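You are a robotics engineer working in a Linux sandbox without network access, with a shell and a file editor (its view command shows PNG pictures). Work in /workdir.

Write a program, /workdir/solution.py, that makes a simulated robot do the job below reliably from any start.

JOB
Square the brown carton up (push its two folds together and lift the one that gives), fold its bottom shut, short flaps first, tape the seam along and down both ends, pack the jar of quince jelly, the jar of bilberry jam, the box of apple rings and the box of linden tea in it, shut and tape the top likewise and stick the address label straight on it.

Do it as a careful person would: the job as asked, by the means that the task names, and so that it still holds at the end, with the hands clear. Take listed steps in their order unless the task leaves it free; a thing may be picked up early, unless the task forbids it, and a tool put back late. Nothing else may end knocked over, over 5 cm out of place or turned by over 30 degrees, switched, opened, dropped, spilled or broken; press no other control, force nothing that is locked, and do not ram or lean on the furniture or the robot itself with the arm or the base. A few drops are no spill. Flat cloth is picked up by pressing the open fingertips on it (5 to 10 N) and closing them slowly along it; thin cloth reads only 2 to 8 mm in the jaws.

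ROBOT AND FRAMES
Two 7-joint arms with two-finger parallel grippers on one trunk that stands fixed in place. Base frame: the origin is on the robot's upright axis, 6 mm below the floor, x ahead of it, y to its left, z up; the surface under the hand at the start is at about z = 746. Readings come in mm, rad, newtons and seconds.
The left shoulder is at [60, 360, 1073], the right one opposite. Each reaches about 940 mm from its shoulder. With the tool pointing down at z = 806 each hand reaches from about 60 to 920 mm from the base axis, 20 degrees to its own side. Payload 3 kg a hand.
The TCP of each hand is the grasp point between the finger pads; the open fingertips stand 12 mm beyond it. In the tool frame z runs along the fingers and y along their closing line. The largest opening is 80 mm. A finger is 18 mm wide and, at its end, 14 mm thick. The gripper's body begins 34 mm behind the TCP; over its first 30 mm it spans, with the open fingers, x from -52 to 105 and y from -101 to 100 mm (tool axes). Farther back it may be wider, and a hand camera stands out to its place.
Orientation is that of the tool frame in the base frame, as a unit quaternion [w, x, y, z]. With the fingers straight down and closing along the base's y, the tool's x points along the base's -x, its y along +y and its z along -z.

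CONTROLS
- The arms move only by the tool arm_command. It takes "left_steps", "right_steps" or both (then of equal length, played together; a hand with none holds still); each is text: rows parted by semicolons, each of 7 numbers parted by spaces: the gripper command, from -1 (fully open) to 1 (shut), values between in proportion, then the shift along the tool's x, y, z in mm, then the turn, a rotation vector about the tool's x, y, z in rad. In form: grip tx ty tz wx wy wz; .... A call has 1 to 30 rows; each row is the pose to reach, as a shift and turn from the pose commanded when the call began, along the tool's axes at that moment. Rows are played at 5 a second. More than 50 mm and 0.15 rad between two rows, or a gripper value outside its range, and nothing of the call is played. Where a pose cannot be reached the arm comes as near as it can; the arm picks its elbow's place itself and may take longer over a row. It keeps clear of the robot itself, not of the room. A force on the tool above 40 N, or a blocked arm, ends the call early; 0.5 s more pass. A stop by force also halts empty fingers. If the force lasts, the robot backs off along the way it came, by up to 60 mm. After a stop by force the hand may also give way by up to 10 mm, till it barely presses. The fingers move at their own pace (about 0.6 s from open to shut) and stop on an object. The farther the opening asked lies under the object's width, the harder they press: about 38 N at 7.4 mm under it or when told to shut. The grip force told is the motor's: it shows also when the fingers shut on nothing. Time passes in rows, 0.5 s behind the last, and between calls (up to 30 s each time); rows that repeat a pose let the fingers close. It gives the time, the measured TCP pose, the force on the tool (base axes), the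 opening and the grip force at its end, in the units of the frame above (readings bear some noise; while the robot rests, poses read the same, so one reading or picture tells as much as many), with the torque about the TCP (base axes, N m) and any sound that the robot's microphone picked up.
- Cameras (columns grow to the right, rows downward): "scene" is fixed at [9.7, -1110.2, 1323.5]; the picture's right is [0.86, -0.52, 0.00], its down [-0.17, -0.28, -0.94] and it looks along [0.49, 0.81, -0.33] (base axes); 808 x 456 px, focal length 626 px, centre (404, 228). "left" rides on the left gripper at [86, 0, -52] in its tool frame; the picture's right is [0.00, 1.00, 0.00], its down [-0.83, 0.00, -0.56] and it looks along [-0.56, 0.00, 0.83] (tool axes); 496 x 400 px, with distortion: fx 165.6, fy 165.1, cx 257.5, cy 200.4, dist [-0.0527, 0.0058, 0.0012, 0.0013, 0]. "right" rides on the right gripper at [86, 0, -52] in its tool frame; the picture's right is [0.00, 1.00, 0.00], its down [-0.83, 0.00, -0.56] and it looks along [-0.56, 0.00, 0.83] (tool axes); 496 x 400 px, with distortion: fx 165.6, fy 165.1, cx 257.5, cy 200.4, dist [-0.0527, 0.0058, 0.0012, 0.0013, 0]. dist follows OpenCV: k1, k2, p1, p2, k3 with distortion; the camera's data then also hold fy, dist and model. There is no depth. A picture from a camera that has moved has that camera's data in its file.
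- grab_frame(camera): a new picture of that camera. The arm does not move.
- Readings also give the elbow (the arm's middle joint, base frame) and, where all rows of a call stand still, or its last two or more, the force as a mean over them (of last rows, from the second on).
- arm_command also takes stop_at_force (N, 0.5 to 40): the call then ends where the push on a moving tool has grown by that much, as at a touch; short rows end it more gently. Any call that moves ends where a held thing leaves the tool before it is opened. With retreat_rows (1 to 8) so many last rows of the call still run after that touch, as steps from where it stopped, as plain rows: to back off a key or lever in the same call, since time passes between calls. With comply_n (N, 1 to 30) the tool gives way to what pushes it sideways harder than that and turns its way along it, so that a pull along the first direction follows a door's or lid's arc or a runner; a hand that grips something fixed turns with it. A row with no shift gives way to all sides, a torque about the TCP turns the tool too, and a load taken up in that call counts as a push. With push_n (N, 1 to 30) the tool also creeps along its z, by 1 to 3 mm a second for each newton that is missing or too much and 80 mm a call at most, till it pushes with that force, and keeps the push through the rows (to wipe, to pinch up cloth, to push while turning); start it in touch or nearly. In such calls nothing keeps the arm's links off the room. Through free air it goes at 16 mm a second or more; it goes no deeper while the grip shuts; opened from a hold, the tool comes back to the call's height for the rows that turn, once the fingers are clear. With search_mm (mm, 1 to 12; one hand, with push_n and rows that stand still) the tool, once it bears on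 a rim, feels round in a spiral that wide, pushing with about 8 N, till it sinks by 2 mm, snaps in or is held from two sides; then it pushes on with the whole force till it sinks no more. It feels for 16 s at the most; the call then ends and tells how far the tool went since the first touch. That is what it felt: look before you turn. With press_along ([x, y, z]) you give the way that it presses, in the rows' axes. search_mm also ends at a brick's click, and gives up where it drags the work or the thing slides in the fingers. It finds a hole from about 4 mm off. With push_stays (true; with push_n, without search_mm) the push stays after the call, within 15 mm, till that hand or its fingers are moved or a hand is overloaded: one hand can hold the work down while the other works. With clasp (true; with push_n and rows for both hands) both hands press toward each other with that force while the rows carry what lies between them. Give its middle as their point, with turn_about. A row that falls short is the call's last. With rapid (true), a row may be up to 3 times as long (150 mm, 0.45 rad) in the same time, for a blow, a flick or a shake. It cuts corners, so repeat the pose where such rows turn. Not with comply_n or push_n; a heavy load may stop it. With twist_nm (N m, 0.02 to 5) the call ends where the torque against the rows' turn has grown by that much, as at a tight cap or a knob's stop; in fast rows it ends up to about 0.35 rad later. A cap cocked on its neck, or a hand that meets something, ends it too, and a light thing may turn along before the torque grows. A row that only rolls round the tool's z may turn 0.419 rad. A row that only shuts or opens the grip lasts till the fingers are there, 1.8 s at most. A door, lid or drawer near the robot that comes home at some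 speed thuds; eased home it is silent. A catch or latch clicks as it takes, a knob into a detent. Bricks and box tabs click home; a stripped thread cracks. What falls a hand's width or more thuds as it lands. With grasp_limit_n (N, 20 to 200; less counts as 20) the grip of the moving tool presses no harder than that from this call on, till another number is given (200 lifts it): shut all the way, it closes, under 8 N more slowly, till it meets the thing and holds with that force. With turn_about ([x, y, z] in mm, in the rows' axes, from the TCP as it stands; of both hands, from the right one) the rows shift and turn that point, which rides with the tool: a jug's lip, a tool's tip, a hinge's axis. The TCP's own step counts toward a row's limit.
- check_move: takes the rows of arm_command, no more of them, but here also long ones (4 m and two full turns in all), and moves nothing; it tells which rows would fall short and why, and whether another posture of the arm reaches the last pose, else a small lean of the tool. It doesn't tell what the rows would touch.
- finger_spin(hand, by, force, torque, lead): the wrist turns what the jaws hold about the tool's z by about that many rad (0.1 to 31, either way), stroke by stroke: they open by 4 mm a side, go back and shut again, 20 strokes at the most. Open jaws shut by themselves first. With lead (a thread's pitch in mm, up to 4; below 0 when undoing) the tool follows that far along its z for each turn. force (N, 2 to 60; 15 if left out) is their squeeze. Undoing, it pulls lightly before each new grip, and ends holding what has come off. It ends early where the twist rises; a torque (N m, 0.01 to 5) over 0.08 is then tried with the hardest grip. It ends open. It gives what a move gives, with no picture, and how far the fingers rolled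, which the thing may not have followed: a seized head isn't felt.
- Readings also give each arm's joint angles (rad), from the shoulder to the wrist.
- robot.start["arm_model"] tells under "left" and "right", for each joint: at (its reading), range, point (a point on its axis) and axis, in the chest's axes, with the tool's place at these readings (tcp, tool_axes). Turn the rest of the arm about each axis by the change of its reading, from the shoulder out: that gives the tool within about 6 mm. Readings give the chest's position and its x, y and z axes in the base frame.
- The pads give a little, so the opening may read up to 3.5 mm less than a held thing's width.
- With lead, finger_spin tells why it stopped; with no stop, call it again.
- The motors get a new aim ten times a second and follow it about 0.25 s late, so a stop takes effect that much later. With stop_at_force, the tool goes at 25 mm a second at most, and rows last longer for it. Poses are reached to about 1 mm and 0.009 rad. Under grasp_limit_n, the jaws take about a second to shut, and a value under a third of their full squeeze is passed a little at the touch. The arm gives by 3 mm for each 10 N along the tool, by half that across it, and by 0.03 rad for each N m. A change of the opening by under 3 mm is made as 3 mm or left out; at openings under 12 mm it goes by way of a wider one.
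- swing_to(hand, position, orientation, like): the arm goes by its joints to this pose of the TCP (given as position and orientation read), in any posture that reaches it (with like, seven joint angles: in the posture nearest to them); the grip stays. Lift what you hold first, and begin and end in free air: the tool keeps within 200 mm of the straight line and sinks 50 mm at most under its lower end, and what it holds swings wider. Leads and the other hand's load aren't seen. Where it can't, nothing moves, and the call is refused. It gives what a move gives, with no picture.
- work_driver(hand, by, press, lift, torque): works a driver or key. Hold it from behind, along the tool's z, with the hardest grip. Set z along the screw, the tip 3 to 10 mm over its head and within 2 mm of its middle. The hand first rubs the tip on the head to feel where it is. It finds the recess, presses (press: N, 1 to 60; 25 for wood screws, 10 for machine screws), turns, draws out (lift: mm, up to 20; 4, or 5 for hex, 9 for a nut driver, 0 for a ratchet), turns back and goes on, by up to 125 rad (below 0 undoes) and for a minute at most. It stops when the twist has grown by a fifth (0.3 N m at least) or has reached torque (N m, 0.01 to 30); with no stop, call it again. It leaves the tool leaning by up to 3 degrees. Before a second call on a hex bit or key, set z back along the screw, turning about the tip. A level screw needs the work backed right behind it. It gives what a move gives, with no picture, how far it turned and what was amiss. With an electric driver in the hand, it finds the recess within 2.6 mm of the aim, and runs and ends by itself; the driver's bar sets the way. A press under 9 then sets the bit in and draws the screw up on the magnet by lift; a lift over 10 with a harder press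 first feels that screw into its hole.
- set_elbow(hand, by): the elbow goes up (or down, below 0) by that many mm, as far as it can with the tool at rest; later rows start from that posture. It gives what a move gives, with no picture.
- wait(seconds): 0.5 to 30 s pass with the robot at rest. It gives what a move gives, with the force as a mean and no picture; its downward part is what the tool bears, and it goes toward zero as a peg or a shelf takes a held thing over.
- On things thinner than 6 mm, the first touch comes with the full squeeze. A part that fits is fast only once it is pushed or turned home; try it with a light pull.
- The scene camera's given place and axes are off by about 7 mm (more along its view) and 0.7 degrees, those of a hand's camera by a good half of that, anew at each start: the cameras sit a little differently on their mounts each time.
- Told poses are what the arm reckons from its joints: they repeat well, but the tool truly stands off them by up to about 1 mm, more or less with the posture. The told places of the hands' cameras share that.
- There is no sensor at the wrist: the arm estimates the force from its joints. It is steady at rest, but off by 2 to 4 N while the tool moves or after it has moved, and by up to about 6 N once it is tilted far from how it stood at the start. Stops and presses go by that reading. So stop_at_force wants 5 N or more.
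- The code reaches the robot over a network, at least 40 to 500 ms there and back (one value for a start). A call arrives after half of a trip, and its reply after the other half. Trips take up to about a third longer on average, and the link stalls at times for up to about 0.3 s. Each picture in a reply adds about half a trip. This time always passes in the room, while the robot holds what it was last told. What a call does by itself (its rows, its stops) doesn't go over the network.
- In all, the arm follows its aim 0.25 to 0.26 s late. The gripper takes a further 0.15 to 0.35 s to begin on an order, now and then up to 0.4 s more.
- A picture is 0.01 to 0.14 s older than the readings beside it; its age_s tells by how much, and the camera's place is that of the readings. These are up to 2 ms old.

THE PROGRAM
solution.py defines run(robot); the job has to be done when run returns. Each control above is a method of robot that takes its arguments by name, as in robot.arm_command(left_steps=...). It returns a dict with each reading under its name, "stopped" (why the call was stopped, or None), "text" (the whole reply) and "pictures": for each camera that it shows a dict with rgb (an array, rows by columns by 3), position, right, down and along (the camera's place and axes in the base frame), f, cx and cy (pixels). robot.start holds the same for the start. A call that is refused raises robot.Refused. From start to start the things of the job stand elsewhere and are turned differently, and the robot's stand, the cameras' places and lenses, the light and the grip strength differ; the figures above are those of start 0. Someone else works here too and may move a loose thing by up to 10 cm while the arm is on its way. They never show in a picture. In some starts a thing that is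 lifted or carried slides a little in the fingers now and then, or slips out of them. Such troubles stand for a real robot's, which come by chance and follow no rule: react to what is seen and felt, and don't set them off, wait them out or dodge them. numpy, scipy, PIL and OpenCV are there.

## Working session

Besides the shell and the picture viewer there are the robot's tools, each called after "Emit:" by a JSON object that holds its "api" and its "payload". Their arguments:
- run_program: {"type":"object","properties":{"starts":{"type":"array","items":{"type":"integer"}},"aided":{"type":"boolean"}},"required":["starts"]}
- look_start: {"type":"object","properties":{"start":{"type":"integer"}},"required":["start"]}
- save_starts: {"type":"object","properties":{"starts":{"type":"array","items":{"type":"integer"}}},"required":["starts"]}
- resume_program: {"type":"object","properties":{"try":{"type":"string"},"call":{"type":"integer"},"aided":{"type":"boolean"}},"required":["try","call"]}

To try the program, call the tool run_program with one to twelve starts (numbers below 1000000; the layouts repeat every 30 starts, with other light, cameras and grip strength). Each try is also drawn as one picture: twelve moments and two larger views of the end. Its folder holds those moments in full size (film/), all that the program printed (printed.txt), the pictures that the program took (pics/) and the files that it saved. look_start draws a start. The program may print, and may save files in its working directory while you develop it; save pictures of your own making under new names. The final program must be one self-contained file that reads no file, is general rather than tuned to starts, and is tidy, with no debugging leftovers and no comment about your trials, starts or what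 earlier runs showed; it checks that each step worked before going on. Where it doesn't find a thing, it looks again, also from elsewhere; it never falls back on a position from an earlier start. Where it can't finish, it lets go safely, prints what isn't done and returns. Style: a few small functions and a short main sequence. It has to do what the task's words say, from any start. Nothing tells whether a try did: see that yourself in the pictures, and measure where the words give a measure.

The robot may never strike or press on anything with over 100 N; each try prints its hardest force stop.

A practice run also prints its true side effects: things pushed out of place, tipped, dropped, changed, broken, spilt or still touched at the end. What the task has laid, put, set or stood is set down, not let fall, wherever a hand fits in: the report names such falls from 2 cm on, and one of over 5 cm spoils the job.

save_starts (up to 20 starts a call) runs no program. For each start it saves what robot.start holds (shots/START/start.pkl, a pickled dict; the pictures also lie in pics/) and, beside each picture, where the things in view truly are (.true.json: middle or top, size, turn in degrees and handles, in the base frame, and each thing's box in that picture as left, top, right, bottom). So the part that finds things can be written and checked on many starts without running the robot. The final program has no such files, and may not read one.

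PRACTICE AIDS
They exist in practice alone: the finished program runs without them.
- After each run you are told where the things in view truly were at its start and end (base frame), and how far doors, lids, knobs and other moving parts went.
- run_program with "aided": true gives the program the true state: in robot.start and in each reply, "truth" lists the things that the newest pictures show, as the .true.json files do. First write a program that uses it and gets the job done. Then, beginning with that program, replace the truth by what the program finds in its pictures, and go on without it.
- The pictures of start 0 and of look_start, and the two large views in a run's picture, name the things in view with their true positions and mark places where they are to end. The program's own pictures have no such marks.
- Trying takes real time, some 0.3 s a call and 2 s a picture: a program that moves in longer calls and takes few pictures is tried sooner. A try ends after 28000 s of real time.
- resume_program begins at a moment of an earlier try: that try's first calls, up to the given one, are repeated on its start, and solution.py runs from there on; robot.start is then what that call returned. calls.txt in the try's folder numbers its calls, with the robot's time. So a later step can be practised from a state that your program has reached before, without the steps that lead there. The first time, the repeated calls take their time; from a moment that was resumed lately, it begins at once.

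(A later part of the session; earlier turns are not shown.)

Emit:
{"api": "run_program", "payload": {"starts": [21,45,46,31,35,37,38,42,49,52,57,59], "aided": true}}

```text
start 21: the program ran to its end; ended at 1076 s after 613 calls; force stops 0; side effects: none; picture: runs/075_start21/film.png
truly, at the start (base frame, mm): brown carton middle [518.0, 54.0, 735.0], turned -95.0 degrees; jar of quince jelly middle [436.0, 308.0, 764.0], turned 138.0 degrees; brown carton inside top [474.0, 58.0, 822.0], turned -95.0 degrees; jar of bilberry jam middle [519.0, -285.0, 764.0], turned -165.0 degrees; box of apple rings middle [379.0, -296.0, 753.0], turned -99.0 degrees; box of linden tea middle [500.0, 223.0, 751.0], turned -88.0 degrees; address label middle [672.0, 272.0, 808.0], turned -95.0 degrees; label feeder middle [698.0, 270.0, 771.0], turned -95.0 degrees; brown carton back wall middle [504.0, -116.0, 745.0], turned to 178.0 degrees (shut 90.0, open 0.0); brown carton right wall middle [501.0, -151.0, 738.0], turned to 2.0 degrees (shut 90.0, open 0.0); brown carton back bottom flap middle [411.0, -108.0, 745.0], turned to 0.0 degrees (shut 90.0, open 0.0); brown carton back top flap middle [598.0, -123.0, 745.0], turned to 0.0 degrees (shut 90.0, open 0.0); brown carton right top flap middle [591.0, -158.0, 738.0], turned to -0.0 degrees (shut 90.0, open 0.0); brown carton front bottom flap middle [425.0, 62.0, 735.0], turned to 0.0 degrees (shut 90.0, open 0.0); brown carton front top flap middle [612.0, 46.0, 735.0], turned to 0.0 degrees (shut 90.0, open 0.0); brown carton left wall middle [521.0, 89.0, 742.0], turned to 2.0 degrees (shut 90.0, open 0.0)
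truly, at the end (base frame, mm): brown carton middle [483.0, 179.0, 785.0], turned 9.0 degrees; address label middle [672.0, 272.0, 808.0], turned -95.0 degrees; brown carton front top flap middle [489.0, 145.0, 863.0], turned to 52.2 degrees (shut 90.0, open 0.0); brown carton left top flap middle [422.0, 83.0, 833.0], turned to 88.9 degrees (shut 90.0, open 0.0); brown carton right top flap middle [578.0, 105.0, 833.0], turned to 88.9 degrees (shut 90.0, open 0.0); brown carton back top flap middle [512.0, 42.0, 863.0], turned to 52.3 degrees (shut 90.0, open 0.0); brown carton left wall middle [380.0, 74.0, 786.0], turned to 87.7 degrees (shut 90.0, open 0.0); label feeder middle [698.0, 270.0, 771.0], turned -95.0 degrees; blue tape gun middle [403.0, -536.0, 760.0], turned 115.0 degrees; brown carton back wall middle [517.0, 9.0, 786.0], turned to 92.3 degrees (shut 90.0, open 0.0)
truly, parts that move: brown carton back wall turns from 90 (shut) to 0 (open) degrees: 178 at the start, 84.9 to 178 on the way, 92.3 at the end; brown carton right wall turns from 90 (shut) to 0 (open) degrees: 2 at the start, 2 to 95.1 on the way, 87.7 at the end; brown carton back bottom flap turns from 90 (shut) to 0 (open) degrees: 0 at the start, -1.5 to 90.3 on the way, 89.9 at the end; brown carton back top flap turns from 90 (shut) to 0 (open) degrees: 0 at the start, -0.4 to 90.3 on the way, 52.3 at the end; brown carton right top flap turns from 90 (shut) to 0 (open) degrees: -0 at the start, -0 to 92.2 on the way, 88.9 at the end; brown carton front bottom flap turns from 90 (shut) to 0 (open) degrees: 0 at the start, -2.4 to 90.3 on the way, 89.9 at the end; brown carton front top flap turns from 90 (shut) to 0 (open) degrees: 0 at the start, -0.3 to 90.3 on the way, 52.2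 at the end; brown carton left wall turns from 90 (shut) to 0 (open) degrees: 2 at the start, 2 to 95.1 on the way, 87.7 at the end
FAILED tape_top

start 45: the program ran to its end; ended at 789 s after 366 calls; force stops 0; side effects: none; picture: runs/075_start45/film.png
truly, at the start (base frame, mm): brown carton middle [612.0, 16.0, 735.0], turned -91.0 degrees; jar of quince jelly middle [807.0, 4.0, 764.0], turned 26.0 degrees; brown carton inside top [567.0, 17.0, 821.0], turned -91.0 degrees; jar of bilberry jam middle [778.0, -317.0, 764.0], turned 4.0 degrees; box of apple rings middle [537.0, -330.0, 753.0], turned 19.0 degrees; box of linden tea middle [574.0, 313.0, 751.0], turned 155.0 degrees; address label middle [746.0, 316.0, 808.0], turned -105.0 degrees; brown carton back bottom flap middle [515.0, -152.0, 745.0], turned to 0.0 degrees (shut 90.0, open 0.0); brown carton right bottom flap middle [518.0, -187.0, 738.0], turned to -0.0 degrees (shut 90.0, open 0.0); brown carton back wall middle [608.0, -154.0, 745.0], turned to 178.0 degrees (shut 90.0, open 0.0); brown carton right wall middle [608.0, -189.0, 738.0], turned to 2.0 degrees (shut 90.0, open 0.0); brown carton left bottom flap middle [523.0, 53.0, 742.0], turned to 0.0 degrees (shut 90.0, open 0.0); brown carton back top flap middle [702.0, -156.0, 745.0], turned to 0.0 degrees (shut 90.0, open 0.0); brown carton left wall middle [613.0, 51.0, 742.0], turned to 2.0 degrees (shut 90.0, open 0.0); brown carton right top flap middle [698.0, -191.0, 738.0], turned to -0.0 degrees (shut 90.0, open 0.0); label feeder middle [771.0, 309.0, 770.0], turned -105.0 degrees
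truly, at the end (base frame, mm): brown carton middle [658.0, 2.0, 785.0], turned -91.0 degrees; jar of quince jelly middle [807.0, 4.0, 764.0], turned 26.0 degrees; jar of bilberry jam middle [778.0, -317.0, 764.0], turned 4.0 degrees; box of apple rings middle [597.0, 73.0, 760.0], turned -91.0 degrees; box of linden tea middle [595.0, -75.0, 758.0], turned 89.0 degrees; address label middle [746.0, 316.0, 808.0], turned -105.0 degrees; brown carton right top flap middle [569.0, -121.0, 875.0], turned to -0.0 degrees (shut 90.0, open 0.0); brown carton left top flap middle [573.0, 122.0, 875.0], turned to 0.0 degrees (shut 90.0, open 0.0); brown carton back top flap middle [484.0, -1.0, 879.0], turned to -0.1 degrees (shut 90.0, open 0.0); brown carton right wall middle [568.0, -121.0, 785.0], turned to 87.8 degrees (shut 90.0, open 0.0); brown carton left wall middle [573.0, 122.0, 785.0], turned to 87.8 degrees (shut 90.0, open 0.0); brown carton front top flap middle [657.0, 2.0, 879.0], turned to 1.0 degrees (shut 90.0, open 0.0); brown carton back wall middle [484.0, -1.0, 786.0], turned to 92.2 degrees (shut 90.0, open 0.0); brown carton right bottom flap middle [568.0, -78.0, 739.0], turned to 89.7 degrees (shut 90.0, open 0.0); brown carton left bottom flap middle [574.0, 79.0, 739.0], turned to 89.7 degrees (shut 90.0, open 0.0); blue tape gun middle [676.0, -472.0, 762.0], turned 17.0 degrees
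truly, parts that move: brown carton back bottom flap turns from 90 (shut) to 0 (open) degrees: 0 at the start, -1.5 to 90.3 on the way, 89.9 at the end; brown carton right bottom flap turns from 90 (shut) to 0 (open) degrees: -0 at the start, -0 to 93.8 on the way, 89.7 at the end; brown carton back wall turns from 90 (shut) to 0 (open) degrees: 178 at the start, 85.4 to 178 on the way, 92.2 at the end; brown carton right wall turns from 90 (shut) to 0 (open) degrees: 2 at the start, 2 to 94.6 on the way, 87.8 at the end; brown carton left bottom flap turns from 90 (shut) to 0 (open) degrees: 0 at the start, 0 to 90 on the way, 89.7 at the end; brown carton back top flap turns from 90 (shut) to 0 (open) degrees: 0 at the start, -0.5 to 1.5 on the way, -0.1 at the end; brown carton left wall turns from 90 (shut) to 0 (open) degrees: 2 at the start, 2 to 94.6 on the way, 87.8 at the end; brown carton right top flap turns from 90 (shut) to 0 (open) degrees: -0 at the start, -0 to -0 on the way, -0 at the end
FAILED pack

start 46: the program ran to its end; ended at 1438 s after 682 calls; force stops 1, the hardest at 40 N; side effects: parcel gun on the floor; picture: runs/075_start46/film.png
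truly, at the start (base frame, mm): brown carton middle [610.0, 17.0, 743.0], turned -69.0 degrees; jar of quince jelly middle [649.0, 253.0, 772.0], turned 54.0 degrees; brown carton inside top [568.0, 1.0, 830.0], turned -69.0 degrees; jar of bilberry jam middle [835.0, -336.0, 772.0], turned -18.0 degrees; box of apple rings middle [695.0, -337.0, 761.0], turned -63.0 degrees; box of linden tea middle [543.0, 240.0, 759.0], turned 170.0 degrees; address label middle [785.0, 201.0, 816.0], turned -107.0 degrees; brown carton back bottom flap middle [582.0, -175.0, 753.0], turned to 0.0 degrees (shut 90.0, open 0.0); brown carton right bottom flap middle [598.0, -207.0, 746.0], turned to -0.0 degrees (shut 90.0, open 0.0); brown carton back wall middle [670.0, -142.0, 753.0], turned to 178.0 degrees (shut 90.0, open 0.0); brown carton right wall middle [682.0, -175.0, 746.0], turned to 2.0 degrees (shut 90.0, open 0.0); label feeder middle [810.0, 193.0, 779.0], turned -107.0 degrees; brown carton front bottom flap middle [522.0, -16.0, 743.0], turned to 0.0 degrees (shut 90.0, open 0.0); brown carton left top flap middle [681.0, 81.0, 750.0], turned to 0.0 degrees (shut 90.0, open 0.0); brown carton left bottom flap middle [513.0, 18.0, 750.0], turned to 0.0 degrees (shut 90.0, open 0.0); brown carton back top flap middle [758.0, -109.0, 753.0], turned to 0.0 degrees (shut 90.0, open 0.0)
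truly, at the end (base frame, mm): brown carton middle [642.0, 112.0, 793.0], turned -3.0 degrees; address label middle [785.0, 201.0, 816.0], turned -107.0 degrees; brown carton front top flap middle [640.0, 69.0, 844.0], turned to 89.9 degrees (shut 90.0, open 0.0); brown carton left top flap middle [562.0, 30.0, 840.0], turned to 89.7 degrees (shut 90.0, open 0.0); brown carton left wall middle [519.0, 31.0, 793.0], turned to 87.7 degrees (shut 90.0, open 0.0); brown carton back top flap middle [642.0, -19.0, 844.0], turned to 89.8 degrees (shut 90.0, open 0.0); brown carton front bottom flap middle [640.0, 69.0, 743.0], turned to 90.0 degrees (shut 90.0, open 0.0); label feeder middle [810.0, 193.0, 779.0], turned -107.0 degrees; brown carton back wall middle [640.0, -62.0, 793.0], turned to 92.3 degrees (shut 90.0, open 0.0)
truly, parts that move: brown carton back bottom flap turns from 90 (shut) to 0 (open) degrees: 0 at the start, -1.5 to 90.3 on the way, 90 at the end; brown carton right bottom flap turns from 90 (shut) to 0 (open) degrees: -0 at the start, -0 to 93.6 on the way, 89.7 at the end; brown carton back wall turns from 90 (shut) to 0 (open) degrees: 178 at the start, 86.5 to 178 on the way, 92.3 at the end; brown carton right wall turns from 90 (shut) to 0 (open) degrees: 2 at the start, 2 to 93.5 on the way, 87.7 at the end; brown carton front bottom flap turns from 90 (shut) to 0 (open) degrees: 0 at the start, -2.8 to 90.3 on the way, 90 at the end; brown carton left top flap turns from 90 (shut) to 0 (open) degrees: 0 at the start, 0 to 90.7 on the way, 89.7 at the end; brown carton left bottom flap turns from 90 (shut) to 0 (open) degrees: 0 at the start, 0 to 90 on the way, 89.7 at the end; brown carton back top flap turns from 90 (shut) to 0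 (open) degrees: 0 at the start, -0.1 to 90.3 on the way, 89.8 at the end
FAILED tape_top

start 31: the program ran to its end; ended at 1264 s after 637 calls; force stops 0; side effects: none; picture: runs/075_start31/film.png
truly, at the start (base frame, mm): brown carton middle [519.0, -6.0, 748.0], turned -94.0 degrees; jar of quince jelly middle [420.0, 257.0, 777.0], turned 8.0 degrees; brown carton inside top [475.0, -2.0, 834.0], turned -94.0 degrees; jar of bilberry jam middle [479.0, -364.0, 777.0], turned -35.0 degrees; box of apple rings middle [337.0, -310.0, 766.0], turned -105.0 degrees; box of linden tea middle [548.0, 176.0, 764.0], turned -24.0 degrees; address label middle [606.0, 296.0, 821.0], turned -85.0 degrees; brown carton right top flap middle [594.0, -217.0, 751.0], turned to -0.0 degrees (shut 90.0, open 0.0); brown carton back top flap middle [600.0, -182.0, 757.0], turned to 0.0 degrees (shut 90.0, open 0.0); leaflet middle [794.0, -281.0, 878.0], turned -99.0 degrees; brown carton right wall middle [504.0, -210.0, 751.0], turned to 2.0 degrees (shut 90.0, open 0.0); brown carton back wall middle [507.0, -175.0, 757.0], turned to 178.0 degrees (shut 90.0, open 0.0); label feeder middle [632.0, 298.0, 783.0], turned -85.0 degrees; brown carton right bottom flap middle [414.0, -204.0, 751.0], turned to -0.0 degrees (shut 90.0, open 0.0); brown carton back bottom flap middle [413.0, -168.0, 757.0], turned to 0.0 degrees (shut 90.0, open 0.0); brown carton front top flap middle [613.0, -13.0, 748.0], turned to 0.0 degrees (shut 90.0, open 0.0)
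truly, at the end (base frame, mm): brown carton middle [469.0, 58.0, 798.0], turned 1.0 degrees; address label middle [469.0, 13.0, 851.0], turned -89.0 degrees; brown carton back top flap middle [477.0, -73.0, 849.0], turned to 89.7 degrees (shut 90.0, open 0.0); brown carton back wall middle [477.0, -116.0, 798.0], turned to 92.3 degrees (shut 90.0, open 0.0); label feeder middle [632.0, 298.0, 783.0], turned -85.0 degrees; brown carton front top flap middle [470.0, 14.0, 849.0], turned to 89.8 degrees (shut 90.0, open 0.0); brown carton left top flap middle [395.0, -28.0, 845.0], turned to 89.7 degrees (shut 90.0, open 0.0); brown carton right top flap middle [552.0, -30.0, 845.0], turned to 89.7 degrees (shut 90.0, open 0.0); blue tape gun middle [492.0, -540.0, 775.0], turned -4.0 degrees; brown carton back bottom flap middle [477.0, -73.0, 748.0], turned to 90.0 degrees (shut 90.0, open 0.0); brown carton left wall middle [351.0, -30.0, 798.0], turned to 87.7 degrees (shut 90.0, open 0.0); leaflet middle [794.0, -281.0, 878.0], turned -99.0 degrees; brown carton right wall middle [595.0, -28.0, 798.0], turned to 87.7 degrees (shut 90.0, open 0.0)
truly, parts that move: brown carton right top flap turns from 90 (shut) to 0 (open) degrees: -0 at the start, -0 to 91.9 on the way, 89.7 at the end; brown carton back top flap turns from 90 (shut) to 0 (open) degrees: 0 at the start, -0.7 to 90.3 on the way, 89.7 at the end; brown carton right wall turns from 90 (shut) to 0 (open) degrees: 2 at the start, 2 to 94.6 on the way, 87.7 at the end; brown carton back wall turns from 90 (shut) to 0 (open) degrees: 178 at the start, 85.4 to 178 on the way, 92.3 at the end; brown carton right bottom flap turns from 90 (shut) to 0 (open) degrees: -0 at the start, -0 to 91.7 on the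 way, 89.7 at the end; brown carton back bottom flap turns from 90 (shut) to 0 (open) degrees: 0 at the start, -1.5 to 90.3 on the way, 90 at the end; brown carton front top flap turns from 90 (shut) to 0 (open) degrees: 0 at the start, -0.4 to 90.3 on the way, 89.8 at the end; brown carton left top flap turns from 90 (shut) to 0 (open) degrees: 0 at the start, 0 to 91.2 on the way, 89.7 at the end

start 35: the program ran to its end; ended at 1390 s after 650 calls; force stops 0; side effects: none; picture: runs/075_start35/film.png
truly, at the start (base frame, mm): jar of quince jelly middle [427.0, 408.0, 764.0], turned 179.0 degrees; brown carton inside top [511.0, 136.0, 822.0], turned -88.0 degrees; jar of bilberry jam middle [736.0, -221.0, 764.0], turned 68.0 degrees; box of apple rings middle [432.0, -239.0, 753.0], turned -98.0 degrees; box of linden tea middle [600.0, 367.0, 751.0], turned 173.0 degrees; address label middle [751.0, 377.0, 809.0], turned -59.0 degrees; brown carton right top flap middle [654.0, -63.0, 738.0], turned to -0.0 degrees (shut 90.0, open 0.0); brown carton back top flap middle [657.0, -27.0, 745.0], turned to 0.0 degrees (shut 90.0, open 0.0); brown carton right wall middle [565.0, -67.0, 738.0], turned to 2.0 degrees (shut 90.0, open 0.0); brown carton back wall middle [563.0, -31.0, 745.0], turned to 178.0 degrees (shut 90.0, open 0.0); brown carton left wall middle [554.0, 173.0, 742.0], turned to 2.0 degrees (shut 90.0, open 0.0); brown carton left bottom flap middle [464.0, 170.0, 742.0], turned to 0.0 degrees (shut 90.0, open 0.0); brown carton left top flap middle [644.0, 177.0, 742.0], turned to 0.0 degrees (shut 90.0, open 0.0); brown carton front bottom flap middle [462.0, 134.0, 735.0], turned to 0.0 degrees (shut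 90.0, open 0.0); brown carton back bottom flap middle [469.0, -35.0, 745.0], turned to 0.0 degrees (shut 90.0, open 0.0); leaflet middle [938.0, -20.0, 866.0], turned -84.0 degrees
truly, at the end (base frame, mm): brown carton middle [520.0, 88.0, 786.0], turned 0.0 degrees; address label middle [519.0, 43.0, 838.0], turned -90.0 degrees; brown carton front top flap middle [521.0, 45.0, 836.0], turned to 90.1 degrees (shut 90.0, open 0.0); brown carton back top flap middle [527.0, -42.0, 837.0], turned to 90.1 degrees (shut 90.0, open 0.0); brown carton back wall middle [528.0, -85.0, 786.0], turned to 92.3 degrees (shut 90.0, open 0.0); brown carton left top flap middle [445.0, 3.0, 833.0], turned to 89.8 degrees (shut 90.0, open 0.0); blue tape gun middle [670.0, -367.0, 762.0], turned 13.0 degrees; brown carton left wall middle [402.0, 1.0, 786.0], turned to 87.7 degrees (shut 90.0, open 0.0); label feeder middle [773.0, 390.0, 771.0], turned -59.0 degrees
truly, parts that move: brown carton right top flap turns from 90 (shut) to 0 (open) degrees: -0 at the start, -0 to 92.1 on the way, 89.8 at the end; brown carton back top flap turns from 90 (shut) to 0 (open) degrees: 0 at the start, -0.3 to 90.3 on the way, 90.1 at the end; brown carton right wall turns from 90 (shut) to 0 (open) degrees: 2 at the start, 2 to 94.7 on the way, 87.7 at the end; brown carton back wall turns from 90 (shut) to 0 (open) degrees: 178 at the start, 85.3 to 178 on the way, 92.3 at the end; brown carton left wall turns from 90 (shut) to 0 (open) degrees: 2 at the start, 2 to 94.7 on the way, 87.7 at the end; brown carton left bottom flap turns from 90 (shut) to 0 (open) degrees: 0 at the start, 0 to 90 on the way, 89.7 at the end; brown carton left top flap turns from 90 (shut) to 0 (open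) degrees: 0 at the start, 0 to 91.1 on the way, 89.8 at the end; brown carton front bottom flap turns from 90 (shut) to 0 (open) degrees: 0 at the start, -2.1 to 90.3 on the way, 90 at the end

start 37: the program ran to its end; ended at 1242 s after 629 calls; force stops 0; side effects: none; picture: runs/075_start37/film.png
truly, at the start (base frame, mm): jar of quince jelly middle [555.0, 483.0, 774.0], turned -58.0 degrees; brown carton inside top [464.0, 176.0, 832.0], turned -113.0 degrees; jar of bilberry jam middle [623.0, -196.0, 774.0], turned 139.0 degrees; box of apple rings middle [490.0, -212.0, 763.0], turned -133.0 degrees; box of linden tea middle [508.0, 382.0, 761.0], turned -77.0 degrees; address label middle [686.0, 355.0, 819.0], turned -83.0 degrees; brown carton back top flap middle [524.0, -35.0, 755.0], turned to 0.0 degrees (shut 90.0, open 0.0); brown carton left bottom flap middle [436.0, 226.0, 752.0], turned to 0.0 degrees (shut 90.0, open 0.0); brown carton right top flap middle [507.0, -66.0, 748.0], turned to -0.0 degrees (shut 90.0, open 0.0); brown carton back wall middle [438.0, 2.0, 755.0], turned to 178.0 degrees (shut 90.0, open 0.0); brown carton left wall middle [518.0, 190.0, 752.0], turned to 2.0 degrees (shut 90.0, open 0.0); brown carton front bottom flap middle [418.0, 195.0, 745.0], turned to 0.0 degrees (shut 90.0, open 0.0); brown carton right wall middle [424.0, -31.0, 748.0], turned to 2.0 degrees (shut 90.0, open 0.0); brown carton front top flap middle [591.0, 121.0, 745.0], turned to 0.0 degrees (shut 90.0, open 0.0); brown carton left top flap middle [601.0, 155.0, 752.0], turned to 0.0 degrees (shut 90.0, open 0.0); leaflet middle [811.0, -47.0, 876.0], turned -84.0 degrees
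truly, at the end (base frame, mm): brown carton middle [509.0, 88.0, 796.0], turned 0.0 degrees; address label middle [513.0, 44.0, 848.0], turned -90.0 degrees; brown carton front top flap middle [509.0, 44.0, 846.0], turned to 90.0 degrees (shut 90.0, open 0.0); blue tape gun middle [567.0, -380.0, 772.0], turned -16.0 degrees; brown carton back top flap middle [515.0, -43.0, 847.0], turned to 89.9 degrees (shut 90.0, open 0.0); brown carton back wall middle [515.0, -86.0, 796.0], turned to 92.3 degrees (shut 90.0, open 0.0); brown carton left top flap middle [433.0, 3.0, 843.0], turned to 89.7 degrees (shut 90.0, open 0.0); label feeder middle [712.0, 359.0, 781.0], turned -83.0 degrees; brown carton right top flap middle [590.0, -1.0, 843.0], turned to 89.7 degrees (shut 90.0, open 0.0); brown carton left wall middle [390.0, 1.0, 796.0], turned to 87.7 degrees (shut 90.0, open 0.0); brown carton back bottom flap middle [515.0, -43.0, 745.0], turned to 90.0 degrees (shut 90.0, open 0.0); brown carton right wall middle [634.0, 0.0, 796.0], turned to 87.7 degrees (shut 90.0, open 0.0)
truly, parts that move: brown carton back top flap turns from 90 (shut) to 0 (open) degrees: 0 at the start, -0.2 to 90.3 on the way, 89.9 at the end; brown carton left bottom flap turns from 90 (shut) to 0 (open) degrees: 0 at the start, 0 to 90 on the way, 89.7 at the end; brown carton right top flap turns from 90 (shut) to 0 (open) degrees: -0 at the start, -0 to 92 on the way, 89.7 at the end; brown carton back wall turns from 90 (shut) to 0 (open) degrees: 178 at the start, 85.2 to 178 on the way, 92.3 at the end; brown carton left wall turns from 90 (shut) to 0 (open) degrees: 2 at the start, 2 to 94.9 on the way, 87.7 at the end; brown carton front bottom flap turns from 90 (shut)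 to 0 (open) degrees: 0 at the start, -2.4 to 90.3 on the way, 90 at the end; brown carton right wall turns from 90 (shut) to 0 (open) degrees: 2 at the start, 2 to 94.8 on the way, 87.7 at the end; brown carton front top flap turns from 90 (shut) to 0 (open) degrees: 0 at the start, -0.3 to 90.3 on the way, 90 at the end

start 38: the program ran to its end; ended at 1252 s after 644 calls; force stops 0; side effects: none; picture: runs/075_start38/film.png
truly, at the start (base frame, mm): brown carton middle [539.0, 18.0, 749.0], turned -109.0 degrees; jar of quince jelly middle [574.0, 196.0, 778.0], turned 34.0 degrees; brown carton inside top [497.0, 32.0, 836.0], turned -109.0 degrees; jar of bilberry jam middle [449.0, -302.0, 778.0], turned -48.0 degrees; box of apple rings middle [363.0, -278.0, 767.0], turned -13.0 degrees; box of linden tea middle [517.0, 363.0, 765.0], turned -33.0 degrees; address label middle [703.0, 247.0, 822.0], turned -115.0 degrees; label feeder middle [727.0, 236.0, 785.0], turned -115.0 degrees; brown carton back wall middle [484.0, -143.0, 759.0], turned to 178.0 degrees (shut 90.0, open 0.0); brown carton back top flap middle [573.0, -173.0, 759.0], turned to 0.0 degrees (shut 90.0, open 0.0); brown carton right wall middle [473.0, -176.0, 752.0], turned to 2.0 degrees (shut 90.0, open 0.0); brown carton right top flap middle [558.0, -205.0, 752.0], turned to -0.0 degrees (shut 90.0, open 0.0); brown carton back bottom flap middle [396.0, -112.0, 759.0], turned to 0.0 degrees (shut 90.0, open 0.0); brown carton right bottom flap middle [388.0, -147.0, 752.0], turned to -0.0 degrees (shut 90.0, open 0.0); brown carton front top flap middle [628.0, -12.0, 749.0], turned to 0.0 degrees (shut 90.0, open 0.0); brown carton left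 wall middle [551.0, 51.0, 756.0], turned to 2.0 degrees (shut 90.0, open 0.0)
truly, at the end (base frame, mm): brown carton middle [499.0, 89.0, 799.0], turned 0.0 degrees; address label middle [499.0, 47.0, 852.0], turned -88.0 degrees; brown carton front top flap middle [499.0, 46.0, 850.0], turned to 89.7 degrees (shut 90.0, open 0.0); brown carton back top flap middle [506.0, -42.0, 851.0], turned to 89.5 degrees (shut 90.0, open 0.0); brown carton back wall middle [506.0, -85.0, 800.0], turned to 92.3 degrees (shut 90.0, open 0.0); brown carton left top flap middle [424.0, 3.0, 846.0], turned to 89.7 degrees (shut 90.0, open 0.0); blue tape gun middle [535.0, -497.0, 776.0], turned 2.0 degrees; brown carton right top flap middle [582.0, 1.0, 846.0], turned to 89.7 degrees (shut 90.0, open 0.0); label feeder middle [727.0, 236.0, 785.0], turned -115.0 degrees; brown carton left wall middle [381.0, 1.0, 800.0], turned to 87.7 degrees (shut 90.0, open 0.0); brown carton back bottom flap middle [506.0, -42.0, 749.0], turned to 90.0 degrees (shut 90.0, open 0.0); brown carton right wall middle [625.0, 2.0, 800.0], turned to 87.7 degrees (shut 90.0, open 0.0)
truly, parts that move: brown carton back wall turns from 90 (shut) to 0 (open) degrees: 178 at the start, 85.3 to 178 on the way, 92.3 at the end; brown carton back top flap turns from 90 (shut) to 0 (open) degrees: 0 at the start, -0.3 to 90.3 on the way, 89.5 at the end; brown carton right wall turns from 90 (shut) to 0 (open) degrees: 2 at the start, 2 to 94.7 on the way, 87.7 at the end; brown carton right top flap turns from 90 (shut) to 0 (open) degrees: -0 at the start, -0 to 91.8 on the way, 89.7 at the end; brown carton back bottom flap turns from 90 (shut) to 0 (open) degrees: 0 at the start, -1.5 to 90.3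 on the way, 90 at the end; brown carton right bottom flap turns from 90 (shut) to 0 (open) degrees: -0 at the start, -0 to 90.6 on the way, 89.7 at the end; brown carton front top flap turns from 90 (shut) to 0 (open) degrees: 0 at the start, -0.9 to 90.3 on the way, 89.7 at the end; brown carton left wall turns from 90 (shut) to 0 (open) degrees: 2 at the start, 2 to 94.7 on the way, 87.7 at the end

start 42: the program ran to its end; ended at 1445 s after 646 calls; force stops 0; side effects: none; picture: runs/075_start42/film.png
truly, at the start (base frame, mm): brown carton middle [484.0, 17.0, 744.0], turned -80.0 degrees; jar of quince jelly middle [456.0, 239.0, 773.0], turned -153.0 degrees; brown carton inside top [440.0, 9.0, 830.0], turned -80.0 degrees; jar of bilberry jam middle [343.0, -158.0, 773.0], turned 171.0 degrees; box of apple rings middle [577.0, -316.0, 762.0], turned 58.0 degrees; box of linden tea middle [507.0, 331.0, 760.0], turned -79.0 degrees; address label middle [676.0, 232.0, 817.0], turned -80.0 degrees; brown carton right wall middle [519.0, -186.0, 747.0], turned to 2.0 degrees (shut 90.0, open 0.0); brown carton back wall middle [513.0, -151.0, 753.0], turned to 178.0 degrees (shut 90.0, open 0.0); brown carton right bottom flap middle [430.0, -201.0, 747.0], turned to -0.0 degrees (shut 90.0, open 0.0); brown carton back bottom flap middle [420.0, -167.0, 753.0], turned to 0.0 degrees (shut 90.0, open 0.0); brown carton back top flap middle [605.0, -135.0, 753.0], turned to 0.0 degrees (shut 90.0, open 0.0); leaflet middle [839.0, -259.0, 875.0], turned -81.0 degrees; label feeder middle [702.0, 237.0, 779.0], turned -80.0 degrees; blue tape gun middle [471.0, -520.0, 771.0], turned 5.0 degrees; brown carton front bottom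 flap middle [391.0, 1.0, 744.0], turned to 0.0 degrees (shut 90.0, open 0.0)
truly, at the end (base frame, mm): brown carton middle [489.0, 89.0, 794.0], turned -1.0 degrees; address label middle [488.0, 45.0, 847.0], turned -90.0 degrees; brown carton front top flap middle [489.0, 46.0, 845.0], turned to 89.7 degrees (shut 90.0, open 0.0); brown carton back top flap middle [495.0, -42.0, 845.0], turned to 89.5 degrees (shut 90.0, open 0.0); brown carton back wall middle [494.0, -85.0, 794.0], turned to 92.3 degrees (shut 90.0, open 0.0); brown carton left top flap middle [413.0, 4.0, 841.0], turned to 89.7 degrees (shut 90.0, open 0.0); blue tape gun middle [478.0, -516.0, 771.0], turned 6.0 degrees; label feeder middle [702.0, 237.0, 779.0], turned -80.0 degrees; brown carton right top flap middle [570.0, 0.0, 841.0], turned to 89.7 degrees (shut 90.0, open 0.0); brown carton left wall middle [370.0, 3.0, 794.0], turned to 87.7 degrees (shut 90.0, open 0.0); brown carton back bottom flap middle [495.0, -42.0, 744.0], turned to 90.0 degrees (shut 90.0, open 0.0); brown carton right wall middle [614.0, 1.0, 794.0], turned to 87.7 degrees (shut 90.0, open 0.0); leaflet middle [839.0, -259.0, 875.0], turned -81.0 degrees
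truly, parts that move: brown carton right wall turns from 90 (shut) to 0 (open) degrees: 2 at the start, 2 to 94.8 on the way, 87.7 at the end; brown carton back wall turns from 90 (shut) to 0 (open) degrees: 178 at the start, 85.2 to 178 on the way, 92.3 at the end; brown carton right bottom flap turns from 90 (shut) to 0 (open) degrees: -0 at the start, -0 to 91.6 on the way, 89.7 at the end; brown carton back bottom flap turns from 90 (shut) to 0 (open) degrees: 0 at the start, -1.5 to 90.3 on the way, 90 at the end; brown carton back top flap turns from 90 (shut) to 0 (open) degrees: 0 at the start, 0 to 90.3 on the way, 89.5 at the end; brown carton front bottom flap turns from 90 (shut) to 0 (open) degrees: 0 at the start, -2.1 to 90.3 on the way, 90 at the end; brown carton left top flap turns from 90 (shut) to 0 (open) degrees: 0 at the start, 0 to 92.1 on the way, 89.7 at the end; brown carton front top flap turns from 90 (shut) to 0 (open) degrees: 0 at the start, 0 to 90.3 on the way, 89.7 at the end

start 49: the program ran to its end; ended at 530 s after 266 calls; force stops 0; side effects: none; picture: runs/075_start49/film.png
truly, at the start (base frame, mm): brown carton middle [485.0, 62.0, 737.0], turned -88.0 degrees; jar of quince jelly middle [327.0, 259.0, 766.0], turned 126.0 degrees; brown carton inside top [440.0, 61.0, 824.0], turned -88.0 degrees; jar of bilberry jam middle [518.0, -306.0, 766.0], turned -172.0 degrees; box of apple rings middle [599.0, -288.0, 755.0], turned 12.0 degrees; box of linden tea middle [373.0, 360.0, 753.0], turned -141.0 degrees; address label middle [614.0, 296.0, 811.0], turned -88.0 degrees; label feeder middle [639.0, 297.0, 773.0], turned -88.0 degrees; brown carton back top flap middle [583.0, -105.0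, 747.0], turned to 0.0 degrees (shut 90.0, open 0.0); brown carton right wall middle [490.0, -143.0, 740.0], turned to 2.0 degrees (shut 90.0, open 0.0); brown carton back wall middle [490.0, -108.0, 747.0], turned to 178.0 degrees (shut 90.0, open 0.0); blue tape gun middle [532.0, -435.0, 764.0], turned 7.0 degrees; brown carton right bottom flap middle [401.0, -145.0, 740.0], turned to -0.0 degrees (shut 90.0, open 0.0); brown carton back bottom flap middle [396.0, -110.0, 747.0], turned to 0.0 degrees (shut 90.0, open 0.0); brown carton left wall middle [484.0, 97.0, 744.0], turned to 2.0 degrees (shut 90.0, open 0.0); brown carton left top flap middle [574.0, 100.0, 744.0], turned to 0.0 degrees (shut 90.0, open 0.0)
truly, at the end (base frame, mm): brown carton middle [566.0, 27.0, 872.0], turned 21.0 degrees; jar of quince jelly middle [327.0, 259.0, 766.0], turned 126.0 degrees; brown carton inside top [534.0, 107.0, 916.0], turned 21.0 degrees; jar of bilberry jam middle [740.0, -381.0, 766.0], turned -172.0 degrees; box of apple rings middle [660.0, -299.0, 755.0], turned 12.0 degrees; box of linden tea middle [373.0, 360.0, 753.0], turned -141.0 degrees; address label middle [614.0, 296.0, 811.0], turned -88.0 degrees; brown carton back bottom flap middle [524.0, 150.0, 922.0], turned to 90.2 degrees (shut 90.0, open 0.0); brown carton back wall middle [508.0, 190.0, 872.0], turned to 92.0 degrees (shut 90.0, open 0.0); brown carton left bottom flap middle [464.0, 79.0, 919.0], turned to 89.9 degrees (shut 90.0, open 0.0); brown carton front bottom flap middle [550.0, 67.0, 922.0], turned to 90.1 degrees (shut 90.0, open 0.0); brown carton left wall middle [423.0, 64.0, 872.0], turned to 88.0 degrees (shut 90.0, open 0.0); brown carton back top flap middle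 [508.0, 191.0, 778.0], turned to -1.0 degrees (shut 90.0, open 0.0); label feeder middle [640.0, 297.0, 773.0], turned -88.0 degrees; blue tape gun middle [552.0, -430.0, 764.0], turned 8.0 degrees; brown carton left top flap middle [423.0, 64.0, 782.0], turned to 0.0 degrees (shut 90.0, open 0.0)
truly, parts that move: brown carton back top flap turns from 90 (shut) to 0 (open) degrees: 0 at the start, -2.4 to 1.8 on the way, -1 at the end; brown carton right wall turns from 90 (shut) to 0 (open) degrees: 2 at the start, 2 to 95.2 on the way, 88 at the end; brown carton back wall turns from 90 (shut) to 0 (open) degrees: 178 at the start, 84.8 to 178 on the way, 92 at the end; brown carton right bottom flap turns from 90 (shut) to 0 (open) degrees: -0 at the start, -0 to 91.2 on the way, 89.9 at the end; brown carton back bottom flap turns from 90 (shut) to 0 (open) degrees: 0 at the start, -1.5 to 90.3 on the way, 90.2 at the end; brown carton left wall turns from 90 (shut) to 0 (open) degrees: 2 at the start, 2 to 95.2 on the way, 88 at the end; brown carton left top flap turns from 90 (shut) to 0 (open) degrees: 0 at the start, 0 to 0 on the way, 0 at the end; brown carton front top flap turns from 90 (shut) to 0 (open) degrees: 0 at the start, -1.1 to 0.6 on the way, -1.1 at the end
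FAILED tape_bottom

start 52: the program ran to its end; ended at 1550 s after 866 calls; force stops 0; side effects: none; picture: runs/075_start52/film.png
truly, at the start (base frame, mm): brown carton middle [530.0, 43.0, 742.0], turned -93.0 degrees; jar of quince jelly middle [423.0, 295.0, 771.0], turned 111.0 degrees; brown carton inside top [486.0, 45.0, 829.0], turned -93.0 degrees; jar of bilberry jam middle [535.0, -299.0, 771.0], turned -97.0 degrees; box of apple rings middle [391.0, -293.0, 760.0], turned -108.0 degrees; box of linden tea middle [551.0, 348.0, 758.0], turned -110.0 degrees; address label middle [705.0, 192.0, 816.0], turned -64.0 degrees; leaflet middle [842.0, -126.0, 873.0], turned -103.0 degrees; brown carton back top flap middle [614.0, -133.0, 752.0], turned to 0.0 degrees (shut 90.0, open 0.0); label feeder middle [728.0, 203.0, 778.0], turned -64.0 degrees; brown carton back wall middle [520.0, -127.0, 752.0], turned to 178.0 degrees (shut 90.0, open 0.0); brown carton front top flap middle [624.0, 37.0, 742.0], turned to 0.0 degrees (shut 90.0, open 0.0); brown carton left top flap middle [622.0, 72.0, 749.0], turned to 0.0 degrees (shut 90.0, open 0.0); brown carton back bottom flap middle [426.0, -121.0, 752.0], turned to 0.0 degrees (shut 90.0, open 0.0); brown carton left wall middle [532.0, 78.0, 749.0], turned to 2.0 degrees (shut 90.0, open 0.0); blue tape gun middle [610.0, -448.0, 769.0], turned -5.0 degrees
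truly, at the end (base frame, mm): brown carton middle [495.0, 157.0, 793.0], turned 7.0 degrees; jar of bilberry jam middle [513.0, 34.0, 775.0], turned -172.0 degrees; address label middle [705.0, 192.0, 816.0], turned -64.0 degrees; brown carton front top flap middle [499.0, 124.0, 870.0], turned to 51.9 degrees (shut 90.0, open 0.0); brown carton left top flap middle [431.0, 64.0, 841.0], turned to 88.9 degrees (shut 90.0, open 0.0); brown carton right top flap middle [587.0, 80.0, 841.0], turned to 88.9 degrees (shut 90.0, open 0.0); brown carton back top flap middle [518.0, 20.0, 870.0], turned to 52.1 degrees (shut 90.0, open 0.0); brown carton left wall middle [388.0, 57.0, 793.0], turned to 87.7 degrees (shut 90.0, open 0.0); blue tape gun middle [538.0, -553.0, 768.0], turned 81.0 degrees; brown carton back wall middle [523.0, -14.0, 793.0], turned to 92.3 degrees (shut 90.0, open 0.0); label feeder middle [728.0, 203.0, 778.0], turned -64.0 degrees; brown carton right bottom flap middle [587.0, 80.0, 746.0], turned to 89.7 degrees (shut 90.0, open 0.0); brown carton back bottom flap middle [517.0, 29.0, 742.0], turned to 90.0 degrees (shut 90.0, open 0.0)
truly, parts that move: brown carton back top flap turns from 90 (shut) to 0 (open) degrees: 0 at the start, -0.1 to 90.3 on the way, 52.1 at the end; brown carton back wall turns from 90 (shut) to 0 (open) degrees: 178 at the start, 85 to 178 on the way, 92.3 at the end; brown carton front top flap turns from 90 (shut) to 0 (open) degrees: 0 at the start, -0.3 to 90.3 on the way, 51.9 at the end; brown carton left top flap turns from 90 (shut) to 0 (open) degrees: 0 at the start, 0 to 91 on the way, 88.9 at the end; brown carton back bottom flap turns from 90 (shut) to 0 (open) degrees: 0 at the start, -1.5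 to 90.3 on the way, 90 at the end; brown carton left wall turns from 90 (shut) to 0 (open) degrees: 2 at the start, 2 to 95 on the way, 87.7 at the end; brown carton left bottom flap turns from 90 (shut) to 0 (open) degrees: 0 at the start, 0 to 90 on the way, 89.7 at the end; brown carton front bottom flap turns from 90 (shut) to 0 (open) degrees: 0 at the start, -2.1 to 90.3 on the way, 90 at the end
FAILED tape_top

start 57: the program ran to its end; ended at 1244 s after 626 calls; force stops 0; side effects: none; picture: runs/075_start57/film.png
truly, at the start (base frame, mm): jar of quince jelly middle [572.0, 381.0, 776.0], turned 12.0 degrees; brown carton inside top [616.0, 38.0, 834.0], turned -91.0 degrees; jar of bilberry jam middle [439.0, -158.0, 776.0], turned 94.0 degrees; box of apple rings middle [740.0, -323.0, 765.0], turned -144.0 degrees; box of linden tea middle [469.0, 52.0, 763.0], turned 103.0 degrees; address label middle [769.0, 268.0, 820.0], turned -133.0 degrees; brown carton back bottom flap middle [563.0, -131.0, 757.0], turned to 0.0 degrees (shut 90.0, open 0.0); brown carton right bottom flap middle [566.0, -166.0, 750.0], turned to -0.0 degrees (shut 90.0, open 0.0); brown carton back wall middle [657.0, -133.0, 757.0], turned to 178.0 degrees (shut 90.0, open 0.0); brown carton right wall middle [656.0, -168.0, 750.0], turned to 2.0 degrees (shut 90.0, open 0.0); brown carton right top flap middle [746.0, -170.0, 750.0], turned to -0.0 degrees (shut 90.0, open 0.0); brown carton back top flap middle [751.0, -135.0, 757.0], turned to 0.0 degrees (shut 90.0, open 0.0); brown carton left bottom flap middle [572.0, 74.0, 754.0], turned to 0.0 degrees (shut 90.0, open 0.0); brown carton front bottom flap middle [567.0, 39.0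, 747.0], turned to 0.0 degrees (shut 90.0, open 0.0); brown carton left wall middle [662.0, 72.0, 754.0], turned to 2.0 degrees (shut 90.0, open 0.0); label feeder middle [788.0, 251.0, 783.0], turned -133.0 degrees
truly, at the end (base frame, mm): brown carton middle [560.0, 88.0, 797.0], turned 0.0 degrees; address label middle [769.0, 268.0, 820.0], turned -133.0 degrees; brown carton front top flap middle [560.0, 45.0, 848.0], turned to 90.0 degrees (shut 90.0, open 0.0); brown carton back top flap middle [567.0, -42.0, 848.0], turned to 90.0 degrees (shut 90.0, open 0.0); brown carton back wall middle [567.0, -85.0, 797.0], turned to 92.3 degrees (shut 90.0, open 0.0); brown carton left top flap middle [485.0, 3.0, 844.0], turned to 89.7 degrees (shut 90.0, open 0.0); brown carton left wall middle [442.0, 1.0, 797.0], turned to 87.7 degrees (shut 90.0, open 0.0); blue tape gun middle [654.0, -505.0, 774.0], turned 12.0 degrees; brown carton back bottom flap middle [567.0, -42.0, 747.0], turned to 90.0 degrees (shut 90.0, open 0.0); label feeder middle [788.0, 251.0, 783.0], turned -133.0 degrees
truly, parts that move: brown carton back bottom flap turns from 90 (shut) to 0 (open) degrees: 0 at the start, -1.5 to 90.3 on the way, 90 at the end; brown carton right bottom flap turns from 90 (shut) to 0 (open) degrees: -0 at the start, -0 to 93.1 on the way, 89.7 at the end; brown carton back wall turns from 90 (shut) to 0 (open) degrees: 178 at the start, 84.8 to 178 on the way, 92.3 at the end; brown carton right wall turns from 90 (shut) to 0 (open) degrees: 2 at the start, 2 to 95.2 on the way, 87.7 at the end; brown carton right top flap turns from 90 (shut) to 0 (open) degrees: -0 at the start, -0 to 92 on the way, 89.7 at the end; brown carton back top flap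 turns from 90 (shut) to 0 (open) degrees: 0 at the start, -0.1 to 90.3 on the way, 90 at the end; brown carton left bottom flap turns from 90 (shut) to 0 (open) degrees: 0 at the start, 0 to 90 on the way, 89.7 at the end; brown carton front bottom flap turns from 90 (shut) to 0 (open) degrees: 0 at the start, -2.1 to 90.3 on the way, 90 at the end
FAILED stick_label

start 59: the program ran to its end; ended at 863 s after 439 calls; force stops 0; side effects: none; picture: runs/075_start59/film.png
truly, at the start (base frame, mm): jar of quince jelly middle [781.0, 180.0, 772.0], turned -47.0 degrees; brown carton inside top [504.0, 88.0, 829.0], turned -100.0 degrees; jar of bilberry jam middle [763.0, -151.0, 772.0], turned 106.0 degrees; box of apple rings middle [460.0, -288.0, 761.0], turned -100.0 degrees; box of linden tea middle [525.0, 306.0, 759.0], turned 132.0 degrees; address label middle [806.0, 325.0, 816.0], turned -112.0 degrees; brown carton left bottom flap middle [465.0, 131.0, 750.0], turned to 0.0 degrees (shut 90.0, open 0.0); brown carton left wall middle [554.0, 115.0, 750.0], turned to 2.0 degrees (shut 90.0, open 0.0); brown carton front bottom flap middle [455.0, 97.0, 743.0], turned to 0.0 degrees (shut 90.0, open 0.0); brown carton back top flap middle [609.0, -104.0, 752.0], turned to 0.0 degrees (shut 90.0, open 0.0); brown carton right top flap middle [599.0, -138.0, 746.0], turned to -0.0 degrees (shut 90.0, open 0.0); brown carton back wall middle [517.0, -87.0, 752.0], turned to 178.0 degrees (shut 90.0, open 0.0); brown carton right wall middle [511.0, -122.0, 746.0], turned to 2.0 degrees (shut 90.0, open 0.0); brown carton left top flap middle [642.0, 99.0, 750.0], turned to 0.0 degrees (shut 90.0, open 0.0); brown carton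 back bottom flap middle [425.0, -70.0, 752.0], turned to 0.0 degrees (shut 90.0, open 0.0); brown carton right bottom flap middle [422.0, -105.0, 746.0], turned to -0.0 degrees (shut 90.0, open 0.0)
truly, at the end (base frame, mm): brown carton middle [629.0, 3.0, 793.0], turned -91.0 degrees; jar of quince jelly middle [578.0, 3.0, 775.0], turned -33.0 degrees; brown carton inside top [542.0, 4.0, 749.0], turned -91.0 degrees; jar of bilberry jam middle [659.0, -303.0, 767.0], turned -144.0 degrees; box of apple rings middle [571.0, 80.0, 768.0], turned -91.0 degrees; box of linden tea middle [566.0, -73.0, 766.0], turned 89.0 degrees; address label middle [806.0, 325.0, 816.0], turned -112.0 degrees; brown carton left top flap middle [544.0, 123.0, 883.0], turned to -0.0 degrees (shut 90.0, open 0.0); brown carton right top flap middle [540.0, -121.0, 883.0], turned to -0.0 degrees (shut 90.0, open 0.0); brown carton left wall middle [544.0, 123.0, 793.0], turned to 87.8 degrees (shut 90.0, open 0.0); brown carton right wall middle [540.0, -121.0, 793.0], turned to 87.8 degrees (shut 90.0, open 0.0); brown carton back top flap middle [455.0, 0.0, 887.0], turned to -0.0 degrees (shut 90.0, open 0.0); brown carton front top flap middle [628.0, 3.0, 887.0], turned to 0.7 degrees (shut 90.0, open 0.0); blue tape gun middle [679.0, -393.0, 770.0], turned 4.0 degrees; brown carton left bottom flap middle [545.0, 80.0, 746.0], turned to 89.8 degrees (shut 90.0, open 0.0); brown carton right bottom flap middle [539.0, -78.0, 746.0], turned to 89.8 degrees (shut 90.0, open 0.0)
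truly, parts that move: brown carton left bottom flap turns from 90 (shut) to 0 (open) degrees: 0 at the start, 0 to 90 on the way, 89.8 at the end; brown carton left wall turns from 90 (shut) to 0 (open) degrees: 2 at the start, 2 to 94.7 on the way, 87.8 at the end; brown carton front bottom flap turns from 90 (shut) to 0 (open) degrees: 0 at the start, -1.9 to 90.3 on the way, 90.1 at the end; brown carton back top flap turns from 90 (shut) to 0 (open) degrees: 0 at the start, -0.2 to 1.8 on the way, -0 at the end; brown carton right top flap turns from 90 (shut) to 0 (open) degrees: -0 at the start, -0 to -0 on the way, -0 at the end; brown carton back wall turns from 90 (shut) to 0 (open) degrees: 178 at the start, 85.3 to 178 on the way, 92.2 at the end; brown carton right wall turns from 90 (shut) to 0 (open) degrees: 2 at the start, 2 to 94.7 on the way, 87.8 at the end; brown carton left top flap turns from 90 (shut) to 0 (open) degrees: 0 at the start, 0 to 0 on the way, -0 at the end
FAILED pack
```

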